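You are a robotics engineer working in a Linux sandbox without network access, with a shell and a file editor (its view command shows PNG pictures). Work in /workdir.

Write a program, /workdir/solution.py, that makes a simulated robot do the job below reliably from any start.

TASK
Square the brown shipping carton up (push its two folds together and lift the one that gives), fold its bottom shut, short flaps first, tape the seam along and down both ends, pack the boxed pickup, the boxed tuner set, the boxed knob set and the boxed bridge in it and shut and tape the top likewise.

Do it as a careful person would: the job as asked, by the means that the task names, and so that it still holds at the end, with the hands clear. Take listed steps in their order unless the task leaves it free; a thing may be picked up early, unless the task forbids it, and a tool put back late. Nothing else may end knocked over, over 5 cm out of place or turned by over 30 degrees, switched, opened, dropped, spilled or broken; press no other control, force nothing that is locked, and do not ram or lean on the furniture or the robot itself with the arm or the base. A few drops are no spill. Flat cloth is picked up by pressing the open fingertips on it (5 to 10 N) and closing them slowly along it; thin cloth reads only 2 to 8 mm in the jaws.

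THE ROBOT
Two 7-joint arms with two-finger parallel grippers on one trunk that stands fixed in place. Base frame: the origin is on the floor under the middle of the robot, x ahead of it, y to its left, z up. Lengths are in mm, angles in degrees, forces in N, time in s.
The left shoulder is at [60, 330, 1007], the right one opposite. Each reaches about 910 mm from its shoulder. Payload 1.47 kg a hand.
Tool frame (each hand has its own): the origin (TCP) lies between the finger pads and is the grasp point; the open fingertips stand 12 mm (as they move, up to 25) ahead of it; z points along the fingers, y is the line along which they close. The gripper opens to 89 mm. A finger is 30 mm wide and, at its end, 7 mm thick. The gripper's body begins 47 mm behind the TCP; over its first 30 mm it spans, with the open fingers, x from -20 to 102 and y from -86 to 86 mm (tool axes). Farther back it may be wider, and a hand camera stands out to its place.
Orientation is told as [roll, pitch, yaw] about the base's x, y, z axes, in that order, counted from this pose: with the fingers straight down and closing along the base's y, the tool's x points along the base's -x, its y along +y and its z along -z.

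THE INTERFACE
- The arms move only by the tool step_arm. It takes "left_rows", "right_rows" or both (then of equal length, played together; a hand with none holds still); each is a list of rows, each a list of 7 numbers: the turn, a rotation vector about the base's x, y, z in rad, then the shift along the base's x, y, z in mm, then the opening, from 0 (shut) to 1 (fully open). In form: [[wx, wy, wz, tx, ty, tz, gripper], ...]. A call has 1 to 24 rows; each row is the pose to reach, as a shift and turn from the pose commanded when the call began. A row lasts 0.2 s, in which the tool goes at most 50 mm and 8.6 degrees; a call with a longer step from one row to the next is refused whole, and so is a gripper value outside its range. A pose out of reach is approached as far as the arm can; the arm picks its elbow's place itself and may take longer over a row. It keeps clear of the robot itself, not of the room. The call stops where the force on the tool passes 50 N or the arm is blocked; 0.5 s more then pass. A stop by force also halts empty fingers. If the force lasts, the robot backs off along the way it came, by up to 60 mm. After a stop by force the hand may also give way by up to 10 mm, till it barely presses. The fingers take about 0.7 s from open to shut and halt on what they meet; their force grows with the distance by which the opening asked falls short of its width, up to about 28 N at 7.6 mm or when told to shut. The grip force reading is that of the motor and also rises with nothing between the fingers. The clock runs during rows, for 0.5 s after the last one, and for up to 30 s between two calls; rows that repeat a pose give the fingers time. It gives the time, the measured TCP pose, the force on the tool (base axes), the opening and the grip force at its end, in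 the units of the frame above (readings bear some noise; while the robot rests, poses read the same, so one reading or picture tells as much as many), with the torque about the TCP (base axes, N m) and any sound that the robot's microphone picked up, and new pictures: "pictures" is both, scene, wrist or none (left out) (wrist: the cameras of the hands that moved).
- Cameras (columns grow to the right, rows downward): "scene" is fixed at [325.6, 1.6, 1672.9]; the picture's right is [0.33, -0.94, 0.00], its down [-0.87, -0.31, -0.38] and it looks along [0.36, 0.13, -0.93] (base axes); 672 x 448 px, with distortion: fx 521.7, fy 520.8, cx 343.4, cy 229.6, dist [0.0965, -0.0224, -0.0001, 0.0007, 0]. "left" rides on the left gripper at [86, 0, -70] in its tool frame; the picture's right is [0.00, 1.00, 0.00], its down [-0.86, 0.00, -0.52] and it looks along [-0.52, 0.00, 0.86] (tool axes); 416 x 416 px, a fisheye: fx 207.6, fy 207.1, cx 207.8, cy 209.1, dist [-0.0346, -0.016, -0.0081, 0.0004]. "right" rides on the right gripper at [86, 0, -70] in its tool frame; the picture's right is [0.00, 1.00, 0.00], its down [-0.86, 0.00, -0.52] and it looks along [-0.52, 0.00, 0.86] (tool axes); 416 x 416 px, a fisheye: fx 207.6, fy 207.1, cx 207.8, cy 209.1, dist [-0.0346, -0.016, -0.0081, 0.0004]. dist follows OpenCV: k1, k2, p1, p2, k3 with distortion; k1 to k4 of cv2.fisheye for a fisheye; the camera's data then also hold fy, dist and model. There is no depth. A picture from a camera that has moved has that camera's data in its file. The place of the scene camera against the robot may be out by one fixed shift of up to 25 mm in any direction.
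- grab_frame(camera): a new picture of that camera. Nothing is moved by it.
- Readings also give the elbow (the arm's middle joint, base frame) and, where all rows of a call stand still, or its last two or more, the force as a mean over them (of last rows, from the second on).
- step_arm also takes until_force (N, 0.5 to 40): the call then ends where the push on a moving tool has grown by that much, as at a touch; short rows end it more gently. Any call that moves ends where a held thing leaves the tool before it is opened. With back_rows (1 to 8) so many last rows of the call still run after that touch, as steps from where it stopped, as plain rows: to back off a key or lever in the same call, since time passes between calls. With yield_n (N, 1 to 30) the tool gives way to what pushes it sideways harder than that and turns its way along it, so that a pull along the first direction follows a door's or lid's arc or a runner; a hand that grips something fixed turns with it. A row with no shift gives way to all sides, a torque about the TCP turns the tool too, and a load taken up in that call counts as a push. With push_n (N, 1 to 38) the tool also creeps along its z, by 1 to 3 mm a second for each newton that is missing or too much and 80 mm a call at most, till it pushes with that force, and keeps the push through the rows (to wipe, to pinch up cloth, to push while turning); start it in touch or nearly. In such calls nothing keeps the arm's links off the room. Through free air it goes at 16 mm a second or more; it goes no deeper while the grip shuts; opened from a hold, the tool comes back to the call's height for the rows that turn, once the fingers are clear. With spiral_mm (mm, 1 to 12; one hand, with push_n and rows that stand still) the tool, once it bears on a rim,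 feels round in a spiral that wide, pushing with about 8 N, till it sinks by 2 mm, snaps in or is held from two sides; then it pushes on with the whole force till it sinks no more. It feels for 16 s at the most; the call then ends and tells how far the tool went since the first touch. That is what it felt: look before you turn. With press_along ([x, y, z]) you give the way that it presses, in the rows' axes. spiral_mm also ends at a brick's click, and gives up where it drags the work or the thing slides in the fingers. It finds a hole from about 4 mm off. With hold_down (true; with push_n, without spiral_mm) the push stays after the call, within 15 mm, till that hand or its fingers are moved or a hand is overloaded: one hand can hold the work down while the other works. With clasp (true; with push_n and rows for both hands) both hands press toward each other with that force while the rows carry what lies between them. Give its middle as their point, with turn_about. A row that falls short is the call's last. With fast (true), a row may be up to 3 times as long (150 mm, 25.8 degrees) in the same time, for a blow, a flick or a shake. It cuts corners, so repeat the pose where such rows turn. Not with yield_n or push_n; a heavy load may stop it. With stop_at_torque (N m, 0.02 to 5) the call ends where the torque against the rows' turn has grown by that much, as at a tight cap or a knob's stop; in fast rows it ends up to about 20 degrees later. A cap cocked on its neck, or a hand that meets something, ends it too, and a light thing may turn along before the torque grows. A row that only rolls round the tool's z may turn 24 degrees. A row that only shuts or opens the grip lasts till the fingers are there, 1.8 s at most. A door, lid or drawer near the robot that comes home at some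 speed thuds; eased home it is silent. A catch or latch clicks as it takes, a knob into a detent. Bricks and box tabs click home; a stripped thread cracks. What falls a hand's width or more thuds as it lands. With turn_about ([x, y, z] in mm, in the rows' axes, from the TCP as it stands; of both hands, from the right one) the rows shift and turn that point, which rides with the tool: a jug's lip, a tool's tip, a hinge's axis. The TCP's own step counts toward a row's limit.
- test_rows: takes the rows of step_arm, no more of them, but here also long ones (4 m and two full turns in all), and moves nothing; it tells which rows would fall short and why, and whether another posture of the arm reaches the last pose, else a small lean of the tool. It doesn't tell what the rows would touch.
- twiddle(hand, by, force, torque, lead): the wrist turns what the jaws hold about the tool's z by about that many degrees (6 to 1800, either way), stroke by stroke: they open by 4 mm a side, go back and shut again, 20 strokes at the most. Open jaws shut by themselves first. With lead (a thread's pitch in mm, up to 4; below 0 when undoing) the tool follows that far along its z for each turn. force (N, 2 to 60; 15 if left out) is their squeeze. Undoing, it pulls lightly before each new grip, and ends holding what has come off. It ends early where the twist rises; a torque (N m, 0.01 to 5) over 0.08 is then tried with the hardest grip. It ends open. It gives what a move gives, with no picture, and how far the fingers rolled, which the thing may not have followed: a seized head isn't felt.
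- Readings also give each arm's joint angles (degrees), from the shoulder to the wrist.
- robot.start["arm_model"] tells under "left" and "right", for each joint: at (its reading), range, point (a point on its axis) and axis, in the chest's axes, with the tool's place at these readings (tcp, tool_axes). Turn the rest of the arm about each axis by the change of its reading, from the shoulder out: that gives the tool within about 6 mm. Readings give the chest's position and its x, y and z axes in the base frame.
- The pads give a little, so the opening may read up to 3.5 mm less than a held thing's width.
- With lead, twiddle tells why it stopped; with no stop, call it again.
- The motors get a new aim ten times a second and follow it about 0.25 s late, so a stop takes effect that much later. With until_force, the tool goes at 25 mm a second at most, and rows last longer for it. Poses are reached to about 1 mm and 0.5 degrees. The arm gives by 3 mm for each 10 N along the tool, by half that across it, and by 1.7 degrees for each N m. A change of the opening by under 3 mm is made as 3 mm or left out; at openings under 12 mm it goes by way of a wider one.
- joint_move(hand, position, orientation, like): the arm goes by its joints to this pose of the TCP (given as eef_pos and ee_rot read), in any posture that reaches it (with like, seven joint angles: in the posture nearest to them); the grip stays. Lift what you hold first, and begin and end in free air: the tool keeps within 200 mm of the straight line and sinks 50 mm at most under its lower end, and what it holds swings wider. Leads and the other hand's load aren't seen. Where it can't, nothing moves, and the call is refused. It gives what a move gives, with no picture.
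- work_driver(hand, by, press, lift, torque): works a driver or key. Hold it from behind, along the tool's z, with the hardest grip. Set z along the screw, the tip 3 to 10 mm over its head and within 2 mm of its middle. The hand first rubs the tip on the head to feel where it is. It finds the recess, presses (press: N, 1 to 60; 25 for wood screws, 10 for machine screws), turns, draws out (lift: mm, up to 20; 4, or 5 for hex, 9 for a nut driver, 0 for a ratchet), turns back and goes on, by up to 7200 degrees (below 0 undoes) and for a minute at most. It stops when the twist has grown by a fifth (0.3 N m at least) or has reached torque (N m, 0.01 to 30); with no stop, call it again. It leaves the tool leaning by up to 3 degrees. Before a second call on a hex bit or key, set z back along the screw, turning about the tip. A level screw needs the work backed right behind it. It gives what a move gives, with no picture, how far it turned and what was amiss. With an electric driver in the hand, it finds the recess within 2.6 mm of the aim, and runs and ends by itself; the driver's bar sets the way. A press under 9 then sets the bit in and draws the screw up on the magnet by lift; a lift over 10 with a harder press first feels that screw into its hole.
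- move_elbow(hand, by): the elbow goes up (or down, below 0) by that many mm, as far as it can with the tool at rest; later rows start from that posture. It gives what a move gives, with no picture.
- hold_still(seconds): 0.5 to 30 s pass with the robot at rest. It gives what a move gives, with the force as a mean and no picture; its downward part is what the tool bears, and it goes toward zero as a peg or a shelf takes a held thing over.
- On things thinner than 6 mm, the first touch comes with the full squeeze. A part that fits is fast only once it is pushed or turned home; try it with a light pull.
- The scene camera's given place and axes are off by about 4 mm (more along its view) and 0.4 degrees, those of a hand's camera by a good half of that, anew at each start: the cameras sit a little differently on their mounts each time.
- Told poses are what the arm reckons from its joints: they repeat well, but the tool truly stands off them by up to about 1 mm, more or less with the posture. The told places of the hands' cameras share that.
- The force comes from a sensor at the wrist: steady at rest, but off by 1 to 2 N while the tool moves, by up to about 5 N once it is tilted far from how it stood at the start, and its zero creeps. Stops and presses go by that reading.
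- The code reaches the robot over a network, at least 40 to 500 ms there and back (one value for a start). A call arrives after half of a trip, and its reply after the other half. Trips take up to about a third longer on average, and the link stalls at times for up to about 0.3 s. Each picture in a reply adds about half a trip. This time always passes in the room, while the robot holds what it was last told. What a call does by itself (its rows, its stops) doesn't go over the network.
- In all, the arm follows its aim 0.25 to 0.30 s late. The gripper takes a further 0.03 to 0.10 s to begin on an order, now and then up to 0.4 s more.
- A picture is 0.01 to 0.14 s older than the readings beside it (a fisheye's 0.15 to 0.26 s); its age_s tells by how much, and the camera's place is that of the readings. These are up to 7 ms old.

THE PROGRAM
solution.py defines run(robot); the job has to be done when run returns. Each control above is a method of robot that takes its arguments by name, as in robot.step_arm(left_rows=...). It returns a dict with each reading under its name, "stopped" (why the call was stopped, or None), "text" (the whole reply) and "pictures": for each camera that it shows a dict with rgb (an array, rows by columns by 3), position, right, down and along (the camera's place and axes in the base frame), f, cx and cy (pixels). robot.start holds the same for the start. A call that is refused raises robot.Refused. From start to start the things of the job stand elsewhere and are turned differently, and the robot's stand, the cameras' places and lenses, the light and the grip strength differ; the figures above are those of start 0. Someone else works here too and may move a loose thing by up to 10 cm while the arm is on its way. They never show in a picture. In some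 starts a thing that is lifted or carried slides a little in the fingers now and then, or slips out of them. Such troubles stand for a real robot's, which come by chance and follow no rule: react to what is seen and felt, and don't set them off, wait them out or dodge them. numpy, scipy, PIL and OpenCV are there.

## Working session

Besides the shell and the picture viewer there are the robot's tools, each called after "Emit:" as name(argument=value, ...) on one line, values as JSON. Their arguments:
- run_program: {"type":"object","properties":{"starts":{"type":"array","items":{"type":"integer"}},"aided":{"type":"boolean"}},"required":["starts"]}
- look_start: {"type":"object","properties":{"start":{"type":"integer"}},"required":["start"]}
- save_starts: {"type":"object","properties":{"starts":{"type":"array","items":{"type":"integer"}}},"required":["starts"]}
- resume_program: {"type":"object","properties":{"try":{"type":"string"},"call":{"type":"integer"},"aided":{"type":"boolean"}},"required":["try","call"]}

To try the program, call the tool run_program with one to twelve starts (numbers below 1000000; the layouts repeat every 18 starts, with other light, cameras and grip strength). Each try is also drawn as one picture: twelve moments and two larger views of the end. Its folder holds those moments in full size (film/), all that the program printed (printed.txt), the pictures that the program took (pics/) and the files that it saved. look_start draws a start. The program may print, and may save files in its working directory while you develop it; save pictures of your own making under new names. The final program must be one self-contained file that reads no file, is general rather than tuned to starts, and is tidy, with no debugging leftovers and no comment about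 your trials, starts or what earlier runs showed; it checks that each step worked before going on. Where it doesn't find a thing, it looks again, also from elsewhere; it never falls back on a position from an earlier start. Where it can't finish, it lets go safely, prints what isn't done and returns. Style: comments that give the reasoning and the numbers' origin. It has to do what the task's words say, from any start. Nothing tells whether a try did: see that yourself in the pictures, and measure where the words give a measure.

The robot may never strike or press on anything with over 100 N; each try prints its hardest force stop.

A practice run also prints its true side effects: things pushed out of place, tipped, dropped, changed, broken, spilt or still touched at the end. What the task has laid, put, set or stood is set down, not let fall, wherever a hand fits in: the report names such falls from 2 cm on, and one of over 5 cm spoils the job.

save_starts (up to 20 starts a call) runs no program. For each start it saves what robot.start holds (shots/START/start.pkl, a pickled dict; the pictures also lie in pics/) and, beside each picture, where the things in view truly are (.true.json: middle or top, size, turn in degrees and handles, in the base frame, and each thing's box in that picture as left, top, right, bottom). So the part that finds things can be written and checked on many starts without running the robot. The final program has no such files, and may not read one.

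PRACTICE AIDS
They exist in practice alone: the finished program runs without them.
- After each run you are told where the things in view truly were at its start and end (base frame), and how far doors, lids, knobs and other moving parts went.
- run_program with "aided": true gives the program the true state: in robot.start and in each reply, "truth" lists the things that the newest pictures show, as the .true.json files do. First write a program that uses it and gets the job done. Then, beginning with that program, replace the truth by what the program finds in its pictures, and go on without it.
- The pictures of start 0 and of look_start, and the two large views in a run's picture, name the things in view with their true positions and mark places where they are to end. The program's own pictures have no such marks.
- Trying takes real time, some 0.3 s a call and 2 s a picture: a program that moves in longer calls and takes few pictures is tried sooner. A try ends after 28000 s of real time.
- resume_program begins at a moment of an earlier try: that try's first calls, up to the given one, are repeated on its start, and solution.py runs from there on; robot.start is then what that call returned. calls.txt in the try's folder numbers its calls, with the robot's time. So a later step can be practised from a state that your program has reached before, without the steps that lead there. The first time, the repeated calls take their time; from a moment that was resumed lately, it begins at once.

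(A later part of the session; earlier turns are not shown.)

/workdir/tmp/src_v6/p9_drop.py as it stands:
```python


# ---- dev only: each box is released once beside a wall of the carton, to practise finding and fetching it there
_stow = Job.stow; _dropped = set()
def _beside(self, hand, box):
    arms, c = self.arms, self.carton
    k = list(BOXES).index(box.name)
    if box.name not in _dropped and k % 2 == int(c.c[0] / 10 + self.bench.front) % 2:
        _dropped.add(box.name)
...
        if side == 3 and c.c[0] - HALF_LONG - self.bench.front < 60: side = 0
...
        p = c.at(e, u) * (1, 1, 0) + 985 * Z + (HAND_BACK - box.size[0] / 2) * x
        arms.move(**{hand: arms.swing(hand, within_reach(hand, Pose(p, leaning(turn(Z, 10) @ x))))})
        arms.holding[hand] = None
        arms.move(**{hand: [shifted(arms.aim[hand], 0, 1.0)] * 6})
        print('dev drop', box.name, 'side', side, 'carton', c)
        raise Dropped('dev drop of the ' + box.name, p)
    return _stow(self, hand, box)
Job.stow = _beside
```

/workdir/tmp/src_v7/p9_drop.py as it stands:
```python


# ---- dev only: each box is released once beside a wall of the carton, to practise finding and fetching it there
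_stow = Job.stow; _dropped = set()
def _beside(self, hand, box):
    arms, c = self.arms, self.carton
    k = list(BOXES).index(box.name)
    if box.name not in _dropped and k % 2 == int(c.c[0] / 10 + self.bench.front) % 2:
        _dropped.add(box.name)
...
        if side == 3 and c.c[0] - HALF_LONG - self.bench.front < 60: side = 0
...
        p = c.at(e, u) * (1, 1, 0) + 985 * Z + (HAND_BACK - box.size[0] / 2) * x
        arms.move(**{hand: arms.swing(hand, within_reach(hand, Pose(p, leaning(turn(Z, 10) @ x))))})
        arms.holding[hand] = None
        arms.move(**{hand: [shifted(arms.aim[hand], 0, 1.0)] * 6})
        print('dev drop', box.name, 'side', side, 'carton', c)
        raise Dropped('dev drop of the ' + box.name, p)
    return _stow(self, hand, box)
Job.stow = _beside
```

View /workdir/runs/100_start225/film.png

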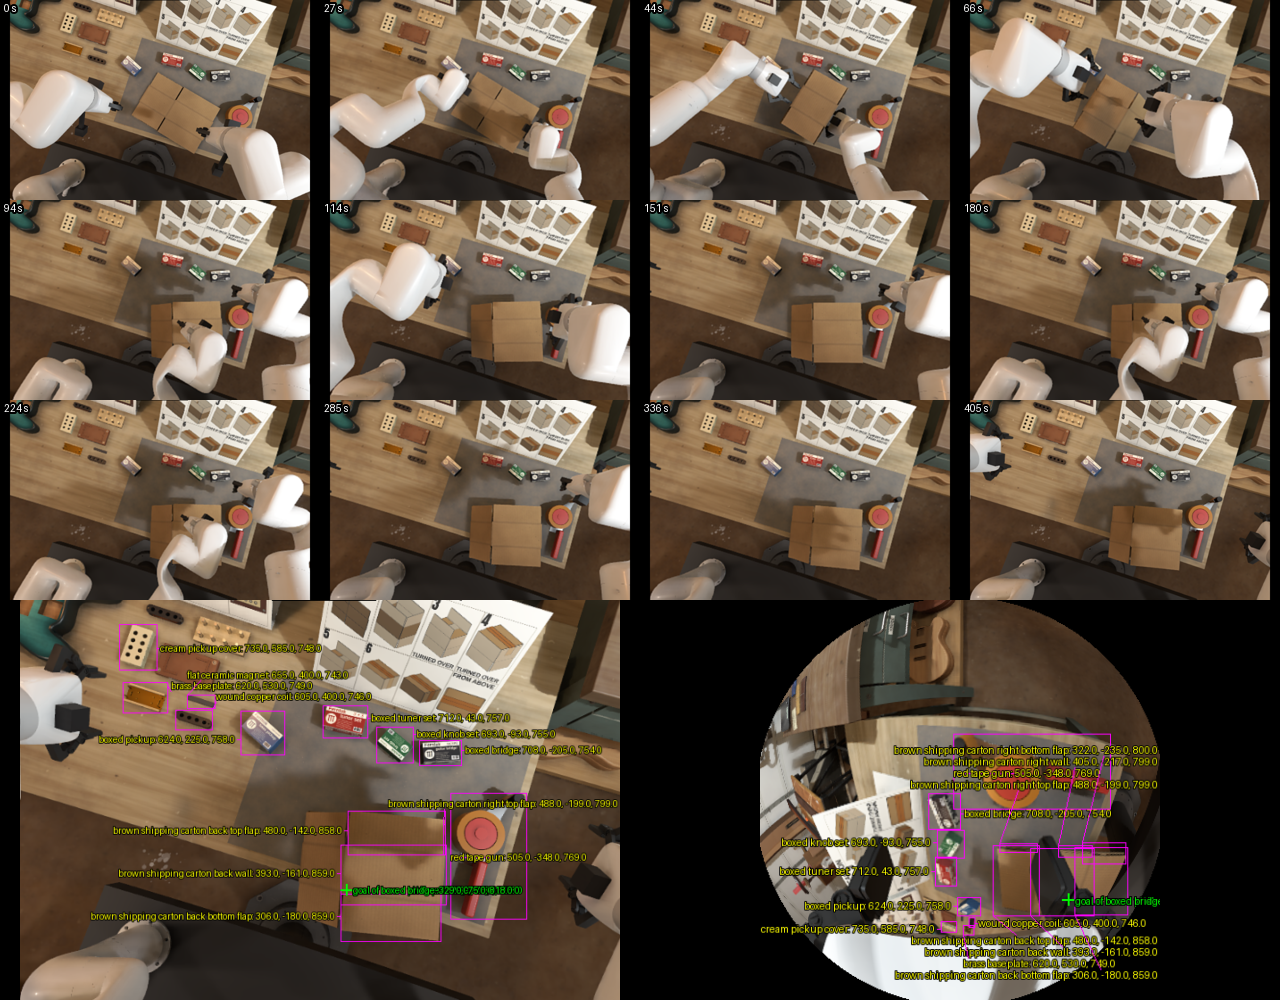

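```bash
cd /workdir && cp tmp/final_v7.py solution.py && wc -l solution.py src/*.py && diff -ru tmp/src_v7 src | head -400
```

```text
  2222 solution.py
    17 src/e1.py
    18 src/e2.py
    15 src/e3.py
    20 src/e4.py
    24 src/e5.py
    15 src/e6.py
    10 src/e7.py
    19 src/e8.py
    29 src/f1.py
    26 src/f2.py
    21 src/f3.py
    39 src/f4.py
    39 src/f5.py
    20 src/f6.py
    14 src/f7.py
    16 src/g1.py
    21 src/g2.py
    21 src/g3.py
    10 src/g4.py
    22 src/g5.py
    17 src/g6.py
    15 src/g7.py
    34 src/g8.py
    20 src/h1.py
    31 src/i1.py
    19 src/i2.py
   427 src/p0_head.py
    99 src/p1_truth.py
   196 src/p1a_fit.py
   314 src/p1b_find.py
   257 src/p2_plan.py
   588 src/p3_steps.py
   458 src/p4_run.py
    91 src/p9_dev.py
    32 src/p9_drop.py
    20 src/p9_res.py
    19 src/x1.py
     6 src/x2.py
    44 src/x3.py
    13 src/x4.py
    29 src/x5.py
   136 src/xlib.py
  5503 total
diff -ru tmp/src_v7/p0_head.py src/p0_head.py
--- tmp/src_v7/p0_head.py	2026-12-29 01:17:54.815358300 +0000
+++ src/p0_head.py	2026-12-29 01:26:05.672152788 +0000
@@ -30,6 +30,7 @@
 SHORT_HINGE, SHORT_RISE, SHORT_FLAP = 107.0, 47.0, 77.0
 LID = LONG_RISE + BOARD / 2             # middle of the walls to a shut end
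 ON_FLAPS = TABLE + LONG_RISE + LONG_FLAP    # height of that middle, bottom up
+ON_END = TABLE + HALF_LONG                  # lying on a short wall
 UPRIGHT = TABLE + LID                       # and standing on the taped bottom
 FLOOR = TABLE + 7.5                         # two layers of flaps
 FLAT_DEEP, FLAT_WIDE = 126.0, 180.0         # half sizes when it lies flat
diff -ru tmp/src_v7/p1b_find.py src/p1b_find.py
--- tmp/src_v7/p1b_find.py	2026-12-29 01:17:54.815312960 +0000
+++ src/p1b_find.py	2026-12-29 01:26:05.672765658 +0000
@@ -75,21 +75,26 @@
     return hinge * out + up * rise * Z - along, 2 * along, long * (up * cos(angle) * Z - sin(angle) * out)
 
 
+def lies(carton):
+    return abs(carton.c[2] - ON_END) < 1
+
+
 def carton_panels(carton, angles):
-    """Walls and flaps of the standing carton, with the upper flaps at these angles."""
+    """Walls and flaps of the carton, with the upper flaps at these angles. Lying on an end, it has those nearest."""
     walls = faces(2 * np.array([HALF_LONG, HALF_WIDE, HALF_HIGH + 1]))[:4]
     under = [flap_panel(name, 0, -1) for name in FLAPS if carton.c[2] > UPRIGHT + 1]
-    return walls + under + [flap_panel(name, angle) for name, angle in angles.items()]
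+    upper = [flap_panel(name, angle) for name, angle in angles.items()]
+    return placed(walls + under + upper, 0, turn(Y, -90 * lies(carton)))
 
 
-def find_carton(views, last, states):
-    """(place, state) of the standing carton, its flaps being about as in one of these states.
+def find_carton(views, guesses):
+    """The opened carton's place and the state of its flaps, which are about as in one of the guesses.
 
     Shifted along a wall, half of the edges still match. So it is not only sought
     near its last place but also, more coarsely, as far as someone may have moved it.
     """
     fits = []
-    for state in states:
+    for last, state in guesses:
         panels = carton_panels(last, state)
         rough, _ = fit_place(views, borders(panels, 45), last, 110, 16, panels, step=9)
         for guess in (last, rough) if rough.off(last) > 10 else (last,):
diff -ru tmp/src_v7/p3_steps.py src/p3_steps.py
--- tmp/src_v7/p3_steps.py	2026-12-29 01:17:54.815513410 +0000
+++ src/p3_steps.py	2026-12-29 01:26:05.673422438 +0000
@@ -170,19 +170,22 @@
     quarter_turn(arms, lying, goal, first, last)
 
 
-def turn_over(arms, carton, goal):
-    """Two quarter turns, holding the walls 20 mm from their middle towards the open top.
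+def tip_over(arms, start, goal, way):
+    """Come down to the resting carton and give it a quarter turn, ahead if `way` is 1 and else back."""
+    first, last = pitches(*(start, goal)[::way])[1:][::way]
+    arms.both(lambda s: [clasp(start.raised(start.c[2] + 70), 20, HALF_WIDE + 40)(s),
+                         clasp(start, first, HALF_WIDE + 12)(s)], mm=25)
+    quarter_turn(arms, start, goal, first, last)
+    # Rising while still pitched back, a hand would come in line with its forearm.
+    arms.both(clasp(goal.raised(goal.c[2] + 70), 10, HALF_WIDE + 40), mm=25)
+
 
-    That keeps the hands above the gun and the boxes when the carton stands low.
+def near_top(carton):
+    """The place 20 mm from the carton's middle towards its open top.
+
+    Clasped there, it keeps the hands above the gun and the boxes when it stands low.
     """
-    _, last, first = pitches(goal, carton)
-    lying = Place(*goal.at(-30)[:2], TABLE + HALF_LONG, goal.yaw)
-    for start, end in ((carton.raised(ON_FLAPS - 20), lying), (lying, goal.raised(UPRIGHT + 20))):
-        arms.both(lambda s: [clasp(start.raised(start.c[2] + 70), 20, HALF_WIDE + 40)(s),
-                             clasp(start, first, HALF_WIDE + 12)(s)], mm=25)
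-        quarter_turn(arms, start, end, first, last)
-    # Rising while still pitched back, a hand would come in line with its forearm.
-    arms.both(clasp(end.raised(end.c[2] + 70), 10, HALF_WIDE + 40), mm=25)
+    return Place(*carton.c + 20 * (carton.e if lies(carton) else Z if carton.c[2] < ON_END else -Z), carton.yaw)
 
 
 def slide_carton(arms, carton, goal):
diff -ru tmp/src_v7/p4_run.py src/p4_run.py
--- tmp/src_v7/p4_run.py	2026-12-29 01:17:54.815113509 +0000
+++ src/p4_run.py	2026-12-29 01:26:35.140839835 +0000
@@ -187,18 +187,21 @@
                 raise Trouble('the %s is no longer where it was' % name)
         return seen
 
-    def look(self, *states):
-        """Look at the standing carton from both sides, or else from above; its flaps may be in these states."""
+    def look(self, *states, heights=()):
+        """Look at the carton from both sides, or else from above.
+
+        Its flaps may be in any of these states. If it may have turned, `heights` gives that of its middle for each.
+        """
         last = self.carton
         for pose in (lambda side: Pose(last.at(0, 100 * side, 215), leaning(side * last.u, 25), 1.0),
                      viewpoint(*VIEWPOINTS[0])):
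             self.travel(pose)
-            if self.see(self.eyes.views(), *states):
+            if self.see(self.eyes.views(), *states, heights=heights):
                 return
         raise Unseen('the carton is not to be seen as it should stand')
 
-    def see(self, views, *states):
-        found = find_carton(views, self.carton, states)
+    def see(self, views, *states, heights=()):
+        found = find_carton(views, zip(map(self.carton.raised, heights or itertools.repeat(self.carton.c[2])), states))
         if found:
             (self.carton, self.flaps), self.views = found, views
         return bool(found)
@@ -210,7 +213,9 @@
 
     def square(self):
         arms = self.arms
-        if self.carton:     # only the check was cut short
+        if self.carton:     # it is a tube already
+            if lies(self.carton):
+                tip_over(arms, self.carton, self.site, 1 if self.flat.e[0] > 0 else -1)
             return
         for _ in range(5):
             self.need('carton')
@@ -236,11 +241,11 @@
             return False
         self.carton = self.site
         try:
-            self.look(OPEN)
+            self.look(OPEN, OPEN, heights=(ON_FLAPS, ON_END))
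         except Unseen:
             self.carton = None
             raise
-        return True
+        return not lies(self.carton)
 
     def fold_short(self):
         if self.carton.c[2] < ON_FLAPS - 1:
@@ -261,15 +266,19 @@
         return min(self.bends(names)) > least
 
     def turn_over(self):
-        self.look(SHUT)
-        turn_over(self.arms, self.carton, self.site)
-        self.carton = self.site.raised(UPRIGHT)
+        """Two quarter turns, with a look before each."""
+        for _ in range(2):
+            if self.upright():
+                return
+            ahead, height = (0, UPRIGHT) if lies(self.carton) else (-50, ON_END)
+            goal = Place(*self.site.at(ahead)[:2], height, self.site.yaw)
+            tip_over(self.arms, near_top(self.carton), near_top(goal), -1)
+            self.carton = goal
 
     def upright(self):
-        if self.carton.c[2] > UPRIGHT + 1:
-            return False
-        self.look(OPEN)
-        return True
+        """A carton that slips while it is turned may come to rest in any of the three ways."""
+        self.look(SHUT, SHUT, OPEN, heights=(ON_FLAPS, ON_END, UPRIGHT))
+        return self.carton.c[2] < UPRIGHT + 1
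 
     def shift(self, goal):
         if goal is not self.carton:
diff -ru tmp/src_v7/p9_dev.py src/p9_dev.py
--- tmp/src_v7/p9_dev.py	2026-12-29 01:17:54.815375660 +0000
+++ src/p9_dev.py	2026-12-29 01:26:35.141926196 +0000
@@ -35,9 +35,11 @@
     if kind == 'find_box':
         t = T['boxed ' + a[2]]; t = Place(*t['centre'], t['yaw'])
     if kind == 'find_carton':
-        q = T[CN]; yaw = wrap(q['yaw'], 180); P = Place(0, 0, 0, yaw); ins = np.array(T[CN + ' inside']['top']); rc = np.array(q['centre'])
-        c = rc + 76.5 * np.sign((ins - rc) @ P.u) * P.u; t = Place(c[0], c[1], rc[2], yaw)
-        return (f"err {_err(r[0], t)}" if r else f'true {t}') + f" z{rc[2]:.0f} tilt{q['tilt']} {_angles()}"
+        q = T[CN]; rc = np.array(q['centre']); bw = np.array(T[CN + ' back wall']['centre']); c = (rc + bw) / 2
+        yaw = wrap(q['yaw'], 180); yaw = wrap(yaw, 90) if abs(rc[2] - ON_END) < 12 else yaw; t = Place(c[0], c[1], rc[2], yaw)
+        if abs(rc[2] - ON_END) >= 12 and CN + ' inside' in T:
+            P = Place(0, 0, 0, yaw); ins = np.array(T[CN + ' inside']['top']); c = rc + 76.5 * np.sign((ins - rc) @ P.u) * P.u; t = Place(c[0], c[1], rc[2], yaw)
+        return (f"seen z{r[0].c[2]:.0f} err {_err(r[0], t)}" if r else f'true {t}') + f" z{rc[2]:.0f} tilt{q['tilt']} {_angles()}"
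     return f'err {_err(r, t)}' if r else f'true {t}'
 _best = best_of; _scores = []
 def best_of(fits, least):
diff -ru tmp/src_v7/p9_drop.py src/p9_drop.py
--- tmp/src_v7/p9_drop.py	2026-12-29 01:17:54.816280000 +0000
+++ src/p9_drop.py	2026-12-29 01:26:35.147860380 +0000
@@ -1,21 +1,32 @@
 
 
-# ---- dev only: each box is released once beside a wall of the carton, to practise finding and fetching it there
-_stow = Job.stow; _dropped = set()
-def _beside(self, hand, box):
-    arms, c = self.arms, self.carton
-    k = list(BOXES).index(box.name)
-    if box.name not in _dropped and k % 2 == int(c.c[0] / 10 + self.bench.front) % 2:
-        _dropped.add(box.name)
-        side = (3, 0, 1, 2, 3, 1)[int(self.bench.front + self.bench.left + k) % 6]
-        if side == 3 and c.c[0] - HALF_LONG - self.bench.front < 60: side = 0
-        e, u = ((20, -HALF_WIDE - 48), (HALF_LONG + 48, 0), (20, HALF_WIDE + 48), (-HALF_LONG - 45, 0), (20 * BOXES[box.name][1], -15))[side]
-        x = (c.e if side in (0, 2, 4) else c.u * HANDS[hand])
-        p = c.at(e, u) * (1, 1, 0) + 985 * Z + (HAND_BACK - box.size[0] / 2) * x
-        arms.move(**{hand: arms.swing(hand, within_reach(hand, Pose(p, leaning(turn(Z, 10) @ x))))})
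-        arms.holding[hand] = None
-        arms.move(**{hand: [shifted(arms.aim[hand], 0, 1.0)] * 6})
-        print('dev drop', box.name, 'side', side, 'carton', c)
-        raise Dropped('dev drop of the ' + box.name, p)
-    return _stow(self, hand, box)
-Job.stow = _beside
+# ---- dev only: the hands open for a moment in the quarter turns, to practise what follows
+_n = [0]
+def quarter_turn(arms, start, goal, first, last):
+    def through(steps, **speed):
+        arms.both(lambda s: [clasp(*step)(s) for step in steps], **speed)
+    h = int(abs(arms.robot.start['left_eef_pos'][0] * 10)); _n[0] += 1
+    who = _who() or ''
+    key = (who.split('.')[0], round(start.c[2] / 4))
+    drop = key not in _T and (who.startswith('turn') or (h % 2 == 0 and _n[0] == 1))
+    _T[key] = {}
+    k0 = (2, 5, 8, 11)[(h // 2 + _n[0]) % 4]
+    arms.lift_elbows()
+    through([(start, first, SQUEEZE)], mm=4)
+    arms.clasping = True
+    carried = [(start.towards(goal, k / 15).raised(TURN_HEIGHT + 30 * sin(12 * k)), first + (last - first) * k / 15, SQUEEZE) for k in range(16)]
+    if drop:
+        _log('#### drop', who, k0)
+        through(carried[:k0 + 1], mm=20)
+        through([(*carried[k0][:2], HALF_WIDE + 1)] * 3, mm=20)
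+        carried = carried[k0:]
+    through(carried + [(goal.raised(goal.c[2] + 12), last, SQUEEZE)], mm=20)
+    down = goal.raised(goal.c[2] - 3)
+    through([(down, last, SQUEEZE)], mm=4)
+    arms.clasping = False
+    through([(down, last, HALF_WIDE + 6), (down, last, HALF_WIDE + 25)], mm=7)
+def _angles():
+    return ' '.join(f"{n[22:].replace(' flap','').replace('bottom','B').replace('top','T').replace(' wall','W').replace(' ','')}={t['now']:.0f}"
+                    for n, t in sorted((n, t) for n, t in _T.items() if isinstance(n, str)) if n.startswith(CN) and 'now' in t and abs(t['now']) >= 1.5 and 'back wall' not in n and 'right wall' not in n)
+_steps = Job.steps
+Job.steps = lambda self: _steps(self)[:6]
```

```bash
cd /workdir && cat src/p4_run.py && cat src/p9_drop.py && cat mka.sh
```

```text
# ------------------------------------------------------------------ the job

# Places (x, y of the left hand, lean ahead) from which the two cameras together see the whole bench,
# and the foot of each wall of a standing carton.
VIEWPOINTS = (520, 200, 0), (600, 150, 25), (560, 420, 25), (430, 300, 0), (320, 200, 0), (680, 200, 15)


def viewpoint(x, y, lean, offset=0):
    return lambda side: Pose(np.array([x, y * side, 1060.0]) + offset, turn(Y, -lean) @ leaning(side * Y), 1.0)


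def end_view(carton, end, hand):
    """A pose from which a camera sees the tape on an end wall."""
    out = HANDS[hand] * carton.u
    if end > 0:
        return within_reach(hand, Pose(carton.at(125, 0, LID + 60) + 70 * out, leaning(out + carton.e), 1.0))
    return Pose(carton.at(-195, 0, LID + 65), turn(carton.u, -25) @ leaning(out + 0.1 * carton.e), 1.0)


class Job:
    """The steps in their order. Each is checked by sight, and tried again if it has not worked."""

    def __init__(self, robot):
        self.arms = Arms(robot)
        self.eyes = Eyes(robot, self.arms)
        self.gun = Gun(self.arms, self.eyes)
        self.bench, self.unseen = None, []
        self.surveys = 0                                # how many have been made
        self.flat = self.site = self.carton = None      # where the carton lies, where it is to stand, where it stands
        self.flaps, self.views = OPEN, []               # the last look at the standing carton
        self.levels = {1: FLOOR, -1: FLOOR}             # the top of the stack at each end
        self.grasp = self.seat = None                   # where the box in work was taken, and where it was left
        self.strips = 0                                 # strips laid on this seam without trouble
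        self.retrying = False                           # whether the step in work has been tried before

    def steps(self):
        """(what, how, check) of each step."""
        def shutting(end):
            return [('fold the short %s flaps' % end, self.fold_short, partial(self.creased, ('far', 'near'), 36)),
                    ('fold the long %s flaps' % end, self.fold_long, partial(self.creased, ('left', 'right'), 28)),
                    ('tape the %s' % end, self.tape, self.taped),
                    ('put the gun back', self.restore_gun, self.gun_at_home)]

        return [('square the carton up', self.square, self.stands), *shutting('bottom'),
                ('turn the carton over', self.turn_over, self.upright),
                *(('pack the ' + name, partial(self.pack, name), partial(self.packed, name)) for name in BOXES),
                *shutting('top')]

    def achieve(self, what, how, check):
        def attempt(action):
            try:
                return action()
            except Trouble as trouble:
                print('Trying to %s: %s.' % (what, trouble))
                self.let_go()
                self.survey()
                return False

        for tries in range(8):
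            self.retrying = tries > 0
            attempt(how)
            if attempt(check):
                return
        raise Trouble('eight tries to %s failed' % what)

    def let_go(self):
        """Set down whatever is held, and take both hands up."""
        arms = self.arms
        for _ in range(3):
            try:
                if arms.clasping:
                    arms.clasping = False
                    lowest = min(hand_outline(pose)[:, 2].min() for pose in arms.aim.values())
                    arms.move(mm=5, until=5, **{h: shifted(pose, min(0, TABLE + 3 - lowest) * Z) for h, pose in arms.aim.items()})
                    apart = 25 * unit((arms.aim['left'].p - arms.aim['right'].p) * (1, 1, 0))
                    arms.move(mm=6, **{h: shifted(arms.aim[h], side * apart) for h, side in HANDS.items()})
                if arms.holding['right'] == 'gun':
                    self.gun.put_back() if self.gun.seat else self.gun.release()
                for hand in HANDS:
                    if arms.holding[hand]:
                        return_box(arms, hand, self.grasp)
                # A hand draws back along its fingers, unless it bears on the carton and would drag that along.
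                arms.move(mm=8, **{h: shifted(pose, 25 * (Z if arms.force(h)[2] > 6 else -pose.R[:, 2]))
                                   for h, pose in arms.aim.items() if pose.p[2] < 1000})
                self.rise()
                return
            except Trouble as trouble:
                print('Letting go: %s.' % trouble)

    # Looking

    def rise(self):
        height = (self.carton.c[2] if self.carton else ON_FLAPS) + LONG_RISE + LONG_FLAP + 40
        self.arms.move(**{h: over(h, pose, height) for h, pose in self.arms.aim.items() if pose.p[2] < height - 1})

    def travel(self, pose):
        """Both hands go up over the flaps, and on to `pose(side)`."""
        def go():
            self.rise()
            arms.move(**{h: arms.swing(h, pose(side)) for h, side in HANDS.items()})

        arms = self.arms
        try:
            go()
            wound = [hand for hand in HANDS if arms.folded_over(hand)]
        except FellShort:       # a joint is at its limit
            wound = HANDS
        if wound:
            self.unwind(wound)
            go()
        for hand in HANDS:
            arms.reset_posture(hand)

    def unwind(self, hands):
        """Only a move by joints gets to a quite different posture. It swings wide, so it is made out at the side."""
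        for hand in hands:
            pose, aside = self.arms.aim[hand], viewpoint(400, 450, 0, 90 * Z)(HANDS[hand])
            with contextlib.suppress(FellShort):
                self.arms.move(**{hand: [pose._replace(p=np.array([*aside.p[:2], z])) for z in (max(pose.p[2], TABLE + 130), aside.p[2])]})
            self.arms.joint_move(hand, aside)

    def wake(self):
        first = viewpoint(*VIEWPOINTS[0])
        for hand, side in HANDS.items():
            self.arms.joint_move(hand, first(side))
        self.arms.both(first)
        for hand in HANDS:
            self.eyes.calibrate(hand)
        self.survey()
        while self.unseen and self.surveys < 4:
            self.survey()
        self.need(*self.unseen)
        self.gun.home = self.bench.gun

    def survey(self):
        """Find all that lies on the bench, from one viewpoint after another as long as something is missing."""
        views, standing = [], []
        if self.carton:     # it is masked, since packed boxes don't count, but only down to the table
            standing = [np.maximum(self.carton.corners(HALF_LONG, HALF_WIDE, LONG_RISE + LONG_FLAP), (-np.inf, -np.inf, TABLE))]
        self.unseen = ['gun', *(self.bench.boxes if self.bench else BOXES), *(() if self.carton else ['carton'])]
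        # Glare and misreadings stay as long as the cameras do, so each survey looks from other places.
        offset = turn(Z, 110 * self.surveys) @ X * 45 * bool(self.surveys)
        self.surveys += 1
        for point in VIEWPOINTS:
            self.travel(viewpoint(*point, offset))
            views += self.eyes.views(standing)
            self.bench = self.bench or find_bench(views)
            if self.bench:
                # Glare in one view spoils its blend with the others, so the newest two are also tried alone.
                # A doubtful match counts only once all the views are in.
                for some, least in ((views[-2:], 0.65), (views, 0.6 if point is VIEWPOINTS[-1] else 0.65)):
                    self.unseen = [name for name in self.unseen if not self.spot(name, some, self.bench.area, least)]
                self.unseen += self.bench.mistaken(self.unseen)
            if not self.unseen:
                break

    def spot(self, name, views, area, least=0.65):
        """Look for a thing in an area, and note and tell where it is seen. `least` is the score asked of a box."""
        bench = self.bench
        if name == 'carton':
            seen = find_flat(views, area, self.flat)
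            self.flat = seen or self.flat
        elif name == 'gun':
            seen = find_gun(views, area, bench.gun)
            bench.gun = seen or bench.gun
        else:
            # The dark floor beyond the table's edges would pass for the black box. Along the right one lies the gun.
            area = np.maximum(area[0], np.add(bench.area[0], (25, 70))), area[1]
            seen = find_box(views, area, name, bench.gun, bench.boxes[name], bool(self.grasp), least)
            bench.boxes[name] = seen or bench.boxes[name]
        return seen

    def need(self, *names):
        missing = [name for name in names if name in self.unseen]
        if missing:
            raise Unseen('not to be seen: ' + ', '.join(missing))

    def approach(self, name, last, radius, **stops):
        """Go down to a thing, looking at each stop, since someone may move it. Tells just where it is."""
        for poses in zip(*stops.values()):
            self.arms.move(**dict(zip(stops, poses)))
            # From close up the hand's shade dulls the edges, but a match counts only at the thing's last place.
            seen = self.spot(name, [self.eyes.view(hand) for hand in stops], around(last, radius), 0.5)
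            if not seen or seen.off(last) > 12:
                raise Trouble('the %s is no longer where it was' % name)
        return seen

    def look(self, *states, heights=()):
        """Look at the carton from both sides, or else from above.

        Its flaps may be in any of these states. If it may have turned, `heights` gives that of its middle for each.
        """
        last = self.carton
        for pose in (lambda side: Pose(last.at(0, 100 * side, 215), leaning(side * last.u, 25), 1.0),
                     viewpoint(*VIEWPOINTS[0])):
            self.travel(pose)
            if self.see(self.eyes.views(), *states, heights=heights):
                return
        raise Unseen('the carton is not to be seen as it should stand')

    def see(self, views, *states, heights=()):
        found = find_carton(views, zip(map(self.carton.raised, heights or itertools.repeat(self.carton.c[2])), states))
        if found:
            (self.carton, self.flaps), self.views = found, views
        return bool(found)

    def bends(self, names):
        return [flap_angle(self.views, self.carton, self.flaps, name) for name in names]

    # The carton

    def square(self):
        arms = self.arms
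        if self.carton:     # it is a tube already
            if lies(self.carton):
                tip_over(arms, self.carton, self.site, 1 if self.flat.e[0] > 0 else -1)
            return
        for _ in range(5):
            self.need('carton')
            self.site = None
            mirror = 1 if self.flat.e[0] > 0 else -1
            flat = Place(*self.flat.c, wrap(self.flat.yaw, 180))
            site = self.bench.taping_place(ON_FLAPS)
            goal = self.bench.squaring_place(flat, mirror, site)
            stop = on_top if goal.off(flat) > 1 else beside_fold
            seen = self.approach('carton', self.flat, 300, **{h: [on_top(flat, side, 85)] for h, side in HANDS.items()})
            flat = Place(*seen.c, wrap(seen.yaw, 180))
            arms.both(lambda side: [stop(flat, side, 85), stop(flat, side, 22)])
            if stop is beside_fold:
                self.site = site
                square_up(arms, flat, mirror, site)
                return
            slide_flat(arms, flat, goal)
            self.survey()
        raise Trouble('it does not slide to where the fingers have room')

    def stands(self):
        if not self.site:
            return False
        self.carton = self.site
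        try:
            self.look(OPEN, OPEN, heights=(ON_FLAPS, ON_END))
        except Unseen:
            self.carton = None
            raise
        return not lies(self.carton)

    def fold_short(self):
        if self.carton.c[2] < ON_FLAPS - 1:
            self.site = self.bench.taping_place(UPRIGHT, self.carton)
            self.shift(self.site)
        self.look(OPEN, HALF_FOLDED)
        # Over a stack, a flap can go past flat only until its edge comes down on the box.
        deepest = {end: min(125, 94 + math.degrees(math.asin(min(1, (CEILING - level) / SHORT_FLAP))))
                   for end, level in self.levels.items()}
        fold_short_flaps(self.arms, self.carton, deepest)

    def fold_long(self):
        self.strips = 0
        fold_long_flaps(self.arms, self.carton, self.bends(('left', 'right')) if self.retrying else (0, 0))

    def creased(self, names, least):
        self.look(OPEN, HALF_FOLDED, FOLDED)
        return min(self.bends(names)) > least

    def turn_over(self):
        """Two quarter turns, with a look before each."""
        for _ in range(2):
            if self.upright():
                return
            ahead, height = (0, UPRIGHT) if lies(self.carton) else (-50, ON_END)
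            goal = Place(*self.site.at(ahead)[:2], height, self.site.yaw)
            tip_over(self.arms, near_top(self.carton), near_top(goal), -1)
            self.carton = goal

    def upright(self):
        """A carton that slips while it is turned may come to rest in any of the three ways."""
        self.look(SHUT, SHUT, OPEN, heights=(ON_FLAPS, ON_END, UPRIGHT))
        return self.carton.c[2] < UPRIGHT + 1

    def shift(self, goal):
        if goal is not self.carton:
            self.look(self.flaps)
            slide_carton(self.arms, self.carton, goal)
            self.carton = goal
            self.look(self.flaps)

    # The tape

    def ready_gun(self):
        """A gun that has fallen is first laid as the hand needs it."""
        for _ in range(3):
            self.need('gun')
            if self.bench.gun_is_ready(self.carton):
                return
            arms, way = self.arms, self.bench.way_to_gun(self.carton)
            if not way:
                break
            grasp, goal = way
            self.rise()
            self.park('left')
            arms.move(right=arms.swing('right', over('right', grasp, max(CARRY_HEIGHT, arms.aim['right'].p[2]))))
            arms.reset_posture('right')
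            arms.move(mm=25, right=[shifted(grasp, -k * grasp.R[:, 2]) for k in (90, 50)])
            self.gun.relay(grasp, self.bench.gun, goal)
            self.survey()
        raise Trouble('the gun lies where the hand cannot take it')

    def fetch_gun(self):
        arms, place = self.arms, self.bench.gun
        above = Pose(place.at(30, 0, 150), leaning(place.e), 0.55)
        arms.move(right=[Pose(above.p + 100 * Z, leaning(place.e - place.u), 0.55), above])
        arms.reset_posture('right')
        place = self.approach('gun', place, 240, right=[above, shifted(gun_grasp(place), 65 * Z)])
        arms.move(right=shifted(gun_grasp(place), 50 * Z))
        self.gun.take(place)

    def return_gun(self):
        self.gun.put_back()
        if not self.spot('gun', [self.eyes.view('right')], around(self.gun.home, 240)):
            raise Trouble('the gun is not where it was laid')

    def gun_at_home(self):
        gun, home = self.bench.gun, self.gun.home
        return 'gun' not in self.unseen and max(norm(gun.at(*corner) - home.at(*corner)) for corner in ((-100, 0), (100, 80))) < 30

    def restore_gun(self):
        if not self.gun_at_home():
            self.ready_gun()
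            self.fetch_gun()
            self.return_gun()

    def tape(self):
        self.ready_gun()
        self.look(FOLDED, SHUT)
        if self.carton.off(self.site) > 20:     # folding alone moves it by under 10 mm
            self.shift(self.site)
        before = self.carton
        hold_shut(self.arms, before)
        # A finger that catches a flap's edge shoves the carton aside. Two looks differ by up to 5 mm.
        if not self.see(self.eyes.views(), SHUT) or abs((self.carton.c - before.c) @ before.u) > 9:
            raise Trouble('the flaps are not shut under the hand')
        self.fetch_gun()
        self.gun.tape(self.carton)
        self.strips += 1
        self.return_gun()

    def taped(self):
        self.look(FOLDED, SHUT)
        carton = self.carton
        if self.flaps is not SHUT or not tape_shows(self.views, carton.at(-100, 0, LID), carton.at(100, 0, LID), carton.u):
            return False
        hands = min((dict(zip((1, -1), order)) for order in itertools.permutations(HANDS)),
                    key=lambda hands: sum(strain(hand, end_view(carton, end, hand)) for end, hand in hands.items()))
        self.arms.move(**{hand: self.arms.swing(hand, end_view(carton, end, hand)) for end, hand in hands.items()})
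        ends = [tape_shows([self.eyes.view(hand)], *(carton.at(end * HALF_LONG, 0, LID - down) for down in (6, 38)), carton.u)
                for end, hand in hands.items()]
        # In the walls' shade the tape can be too faint to see. Two strips laid by feel will do then.
        return all(ends) or self.strips > 1

    # The boxes

    def park(self, hand):
        pose = parking_pose(self.carton, hand)
        if norm(pose.p - self.arms.aim[hand].p) > 30:
            self.arms.move(**{hand: self.arms.swing(hand, pose)})

    def fetch(self, name):
        """Grasp a box and lift it, after making room for the hand if need be. Tells which hand has it."""
        arms, bench = self.arms, self.bench
        for _ in range(10):
            self.need(name)
            box, way = bench.boxes[name], bench.way_to(name, self.carton)
            if not way:
                goal = bench.packing_place(name, self.carton)
                if not goal:
                    break
                self.shift(goal)
                continue
            hand, pose, pulled = way
            self.park(OTHER[hand])
            arms.lift_elbows()
            arms.move(**{hand: arms.swing(hand, over(hand, pose))})
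            seen = self.approach(name, box, 130, **{hand: [over(hand, pose, TABLE + 150), shifted(pose, 33 * Z)]})
            if seen.size[1] != box.size[1]:     # from afar it seemed to lie on another face
                self.rise()
                continue
            pose = moved_with(pose, box, seen)
            arms.move(**{hand: shifted(pose, 28 * Z)})
            if not pulled:
                self.grasp = pose
                grasp_box(arms, hand, seen, pose)
                return hand
            slide_box(arms, hand, pose, pulled)
            if not self.spot(name, [self.eyes.view(hand)], around(seen, 290)):
                self.survey()
        raise Trouble('no hand gets at it')

    def stow(self, hand, box):
        """Set a held box on its own stack or, if something is in the way there, wherever the flaps will shut over it."""
        arms, own = self.arms, BOXES[box.name][1]
        for end, lenient in ((own, False), (own, True), (-own, True)):
            level = self.levels[end]
            arms.move(**{hand: arms.swing(hand, over(hand, stack_pose(self.carton, box.size, end, level, 14)))})
            held = arms.pose(hand)
            load = held.p + np.array(list(itertools.product((-HAND_BACK, 45), (-28, 28), (8, 50)))) @ held.R.T
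            if not self.see(self.eyes.views([load]), OPEN):
                raise Unseen('the carton is not to be seen')
            level = set_box(arms, hand, box, self.carton, end, level, CEILING - 4 - level - box.size[2] if lenient else 14)
            if level:
                return end, level
        raise Trouble('something in the carton is in its way')

    def pack(self, name):
        hand = self.fetch(name)
        try:
            self.seat = (hand, *self.stow(hand, self.bench.boxes[name]))
        except Dropped as drop:
            self.survey()
            if name in self.unseen and self.carton.gap(drop.where[None], HALF_LONG, HALF_WIDE) < 30:
                self.seat = hand, BOXES[name][1], self.levels[BOXES[name][1]]
            raise

    def packed(self, name):
        """The box shows where it was set, or it was last over the carton and is nowhere on the bench."""
        if not self.seat:
            return False
        (hand, end, level), box, self.seat = self.seat, self.bench.boxes[name], None
        views = self.eyes.views()
        self.see(views, OPEN)
        pose = stack_pose(self.carton, box.size, end, level, 2)
        x, y, _ = pose.p + (box.size[0] / 2 - HAND_BACK) * pose.R[:, 0]
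        guesses = (box.at_place(Place(x, y, level + box.size[2] / 2, bearing(pose.R[:, 0]) + half)) for half in (0, 180))
        if best_of((fit_box([views[hand == 'right']], guess, 15, 15) for guess in guesses), 0.62):
            self.levels[end] = level + box.size[2]
        else:
            self.survey()
            if name not in self.unseen:
                return False
            print('The %s is not to be made out in the carton, but it was last over it and is nowhere else.' % name)
        self.grasp = None
        del self.bench.boxes[name]
        return True


def run(robot):
    job = Job(robot)
    to_do = job.steps()
    try:
        job.wake()
        while to_do:
            job.achieve(*to_do[0])
            del to_do[0]
    except Trouble as trouble:
        print('Stopped: %s. Not done: %s.' % (trouble, '; '.join(step[0] for step in to_do)))
    job.let_go()


# ---- dev only: the hands open for a moment in the quarter turns, to practise what follows
_n = [0]
def quarter_turn(arms, start, goal, first, last):
    def through(steps, **speed):
        arms.both(lambda s: [clasp(*step)(s) for step in steps], **speed)
    h = int(abs(arms.robot.start['left_eef_pos'][0] * 10)); _n[0] += 1
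    who = _who() or ''
    key = (who.split('.')[0], round(start.c[2] / 4))
    drop = key not in _T and (who.startswith('turn') or (h % 2 == 0 and _n[0] == 1))
    _T[key] = {}
    k0 = (2, 5, 8, 11)[(h // 2 + _n[0]) % 4]
    arms.lift_elbows()
    through([(start, first, SQUEEZE)], mm=4)
    arms.clasping = True
    carried = [(start.towards(goal, k / 15).raised(TURN_HEIGHT + 30 * sin(12 * k)), first + (last - first) * k / 15, SQUEEZE) for k in range(16)]
    if drop:
        _log('#### drop', who, k0)
        through(carried[:k0 + 1], mm=20)
        through([(*carried[k0][:2], HALF_WIDE + 1)] * 3, mm=20)
        carried = carried[k0:]
    through(carried + [(goal.raised(goal.c[2] + 12), last, SQUEEZE)], mm=20)
    down = goal.raised(goal.c[2] - 3)
    through([(down, last, SQUEEZE)], mm=4)
    arms.clasping = False
    through([(down, last, HALF_WIDE + 6), (down, last, HALF_WIDE + 25)], mm=7)
def _angles():
    return ' '.join(f"{n[22:].replace(' flap','').replace('bottom','B').replace('top','T').replace(' wall','W').replace(' ','')}={t['now']:.0f}"
                    for n, t in sorted((n, t) for n, t in _T.items() if isinstance(n, str)) if n.startswith(CN) and 'now' in t and abs(t['now']) >= 1.5 and 'back wall' not in n and 'right wall' not in n)
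_steps = Job.steps
Job.steps = lambda self: _steps(self)[:6]
#!/bin/bash
cd /workdir; ./mk.sh src/p0_head.py src/p1a_fit.py src/p1b_find.py src/p2_plan.py src/p3_steps.py src/p4_run.py "$@"
```

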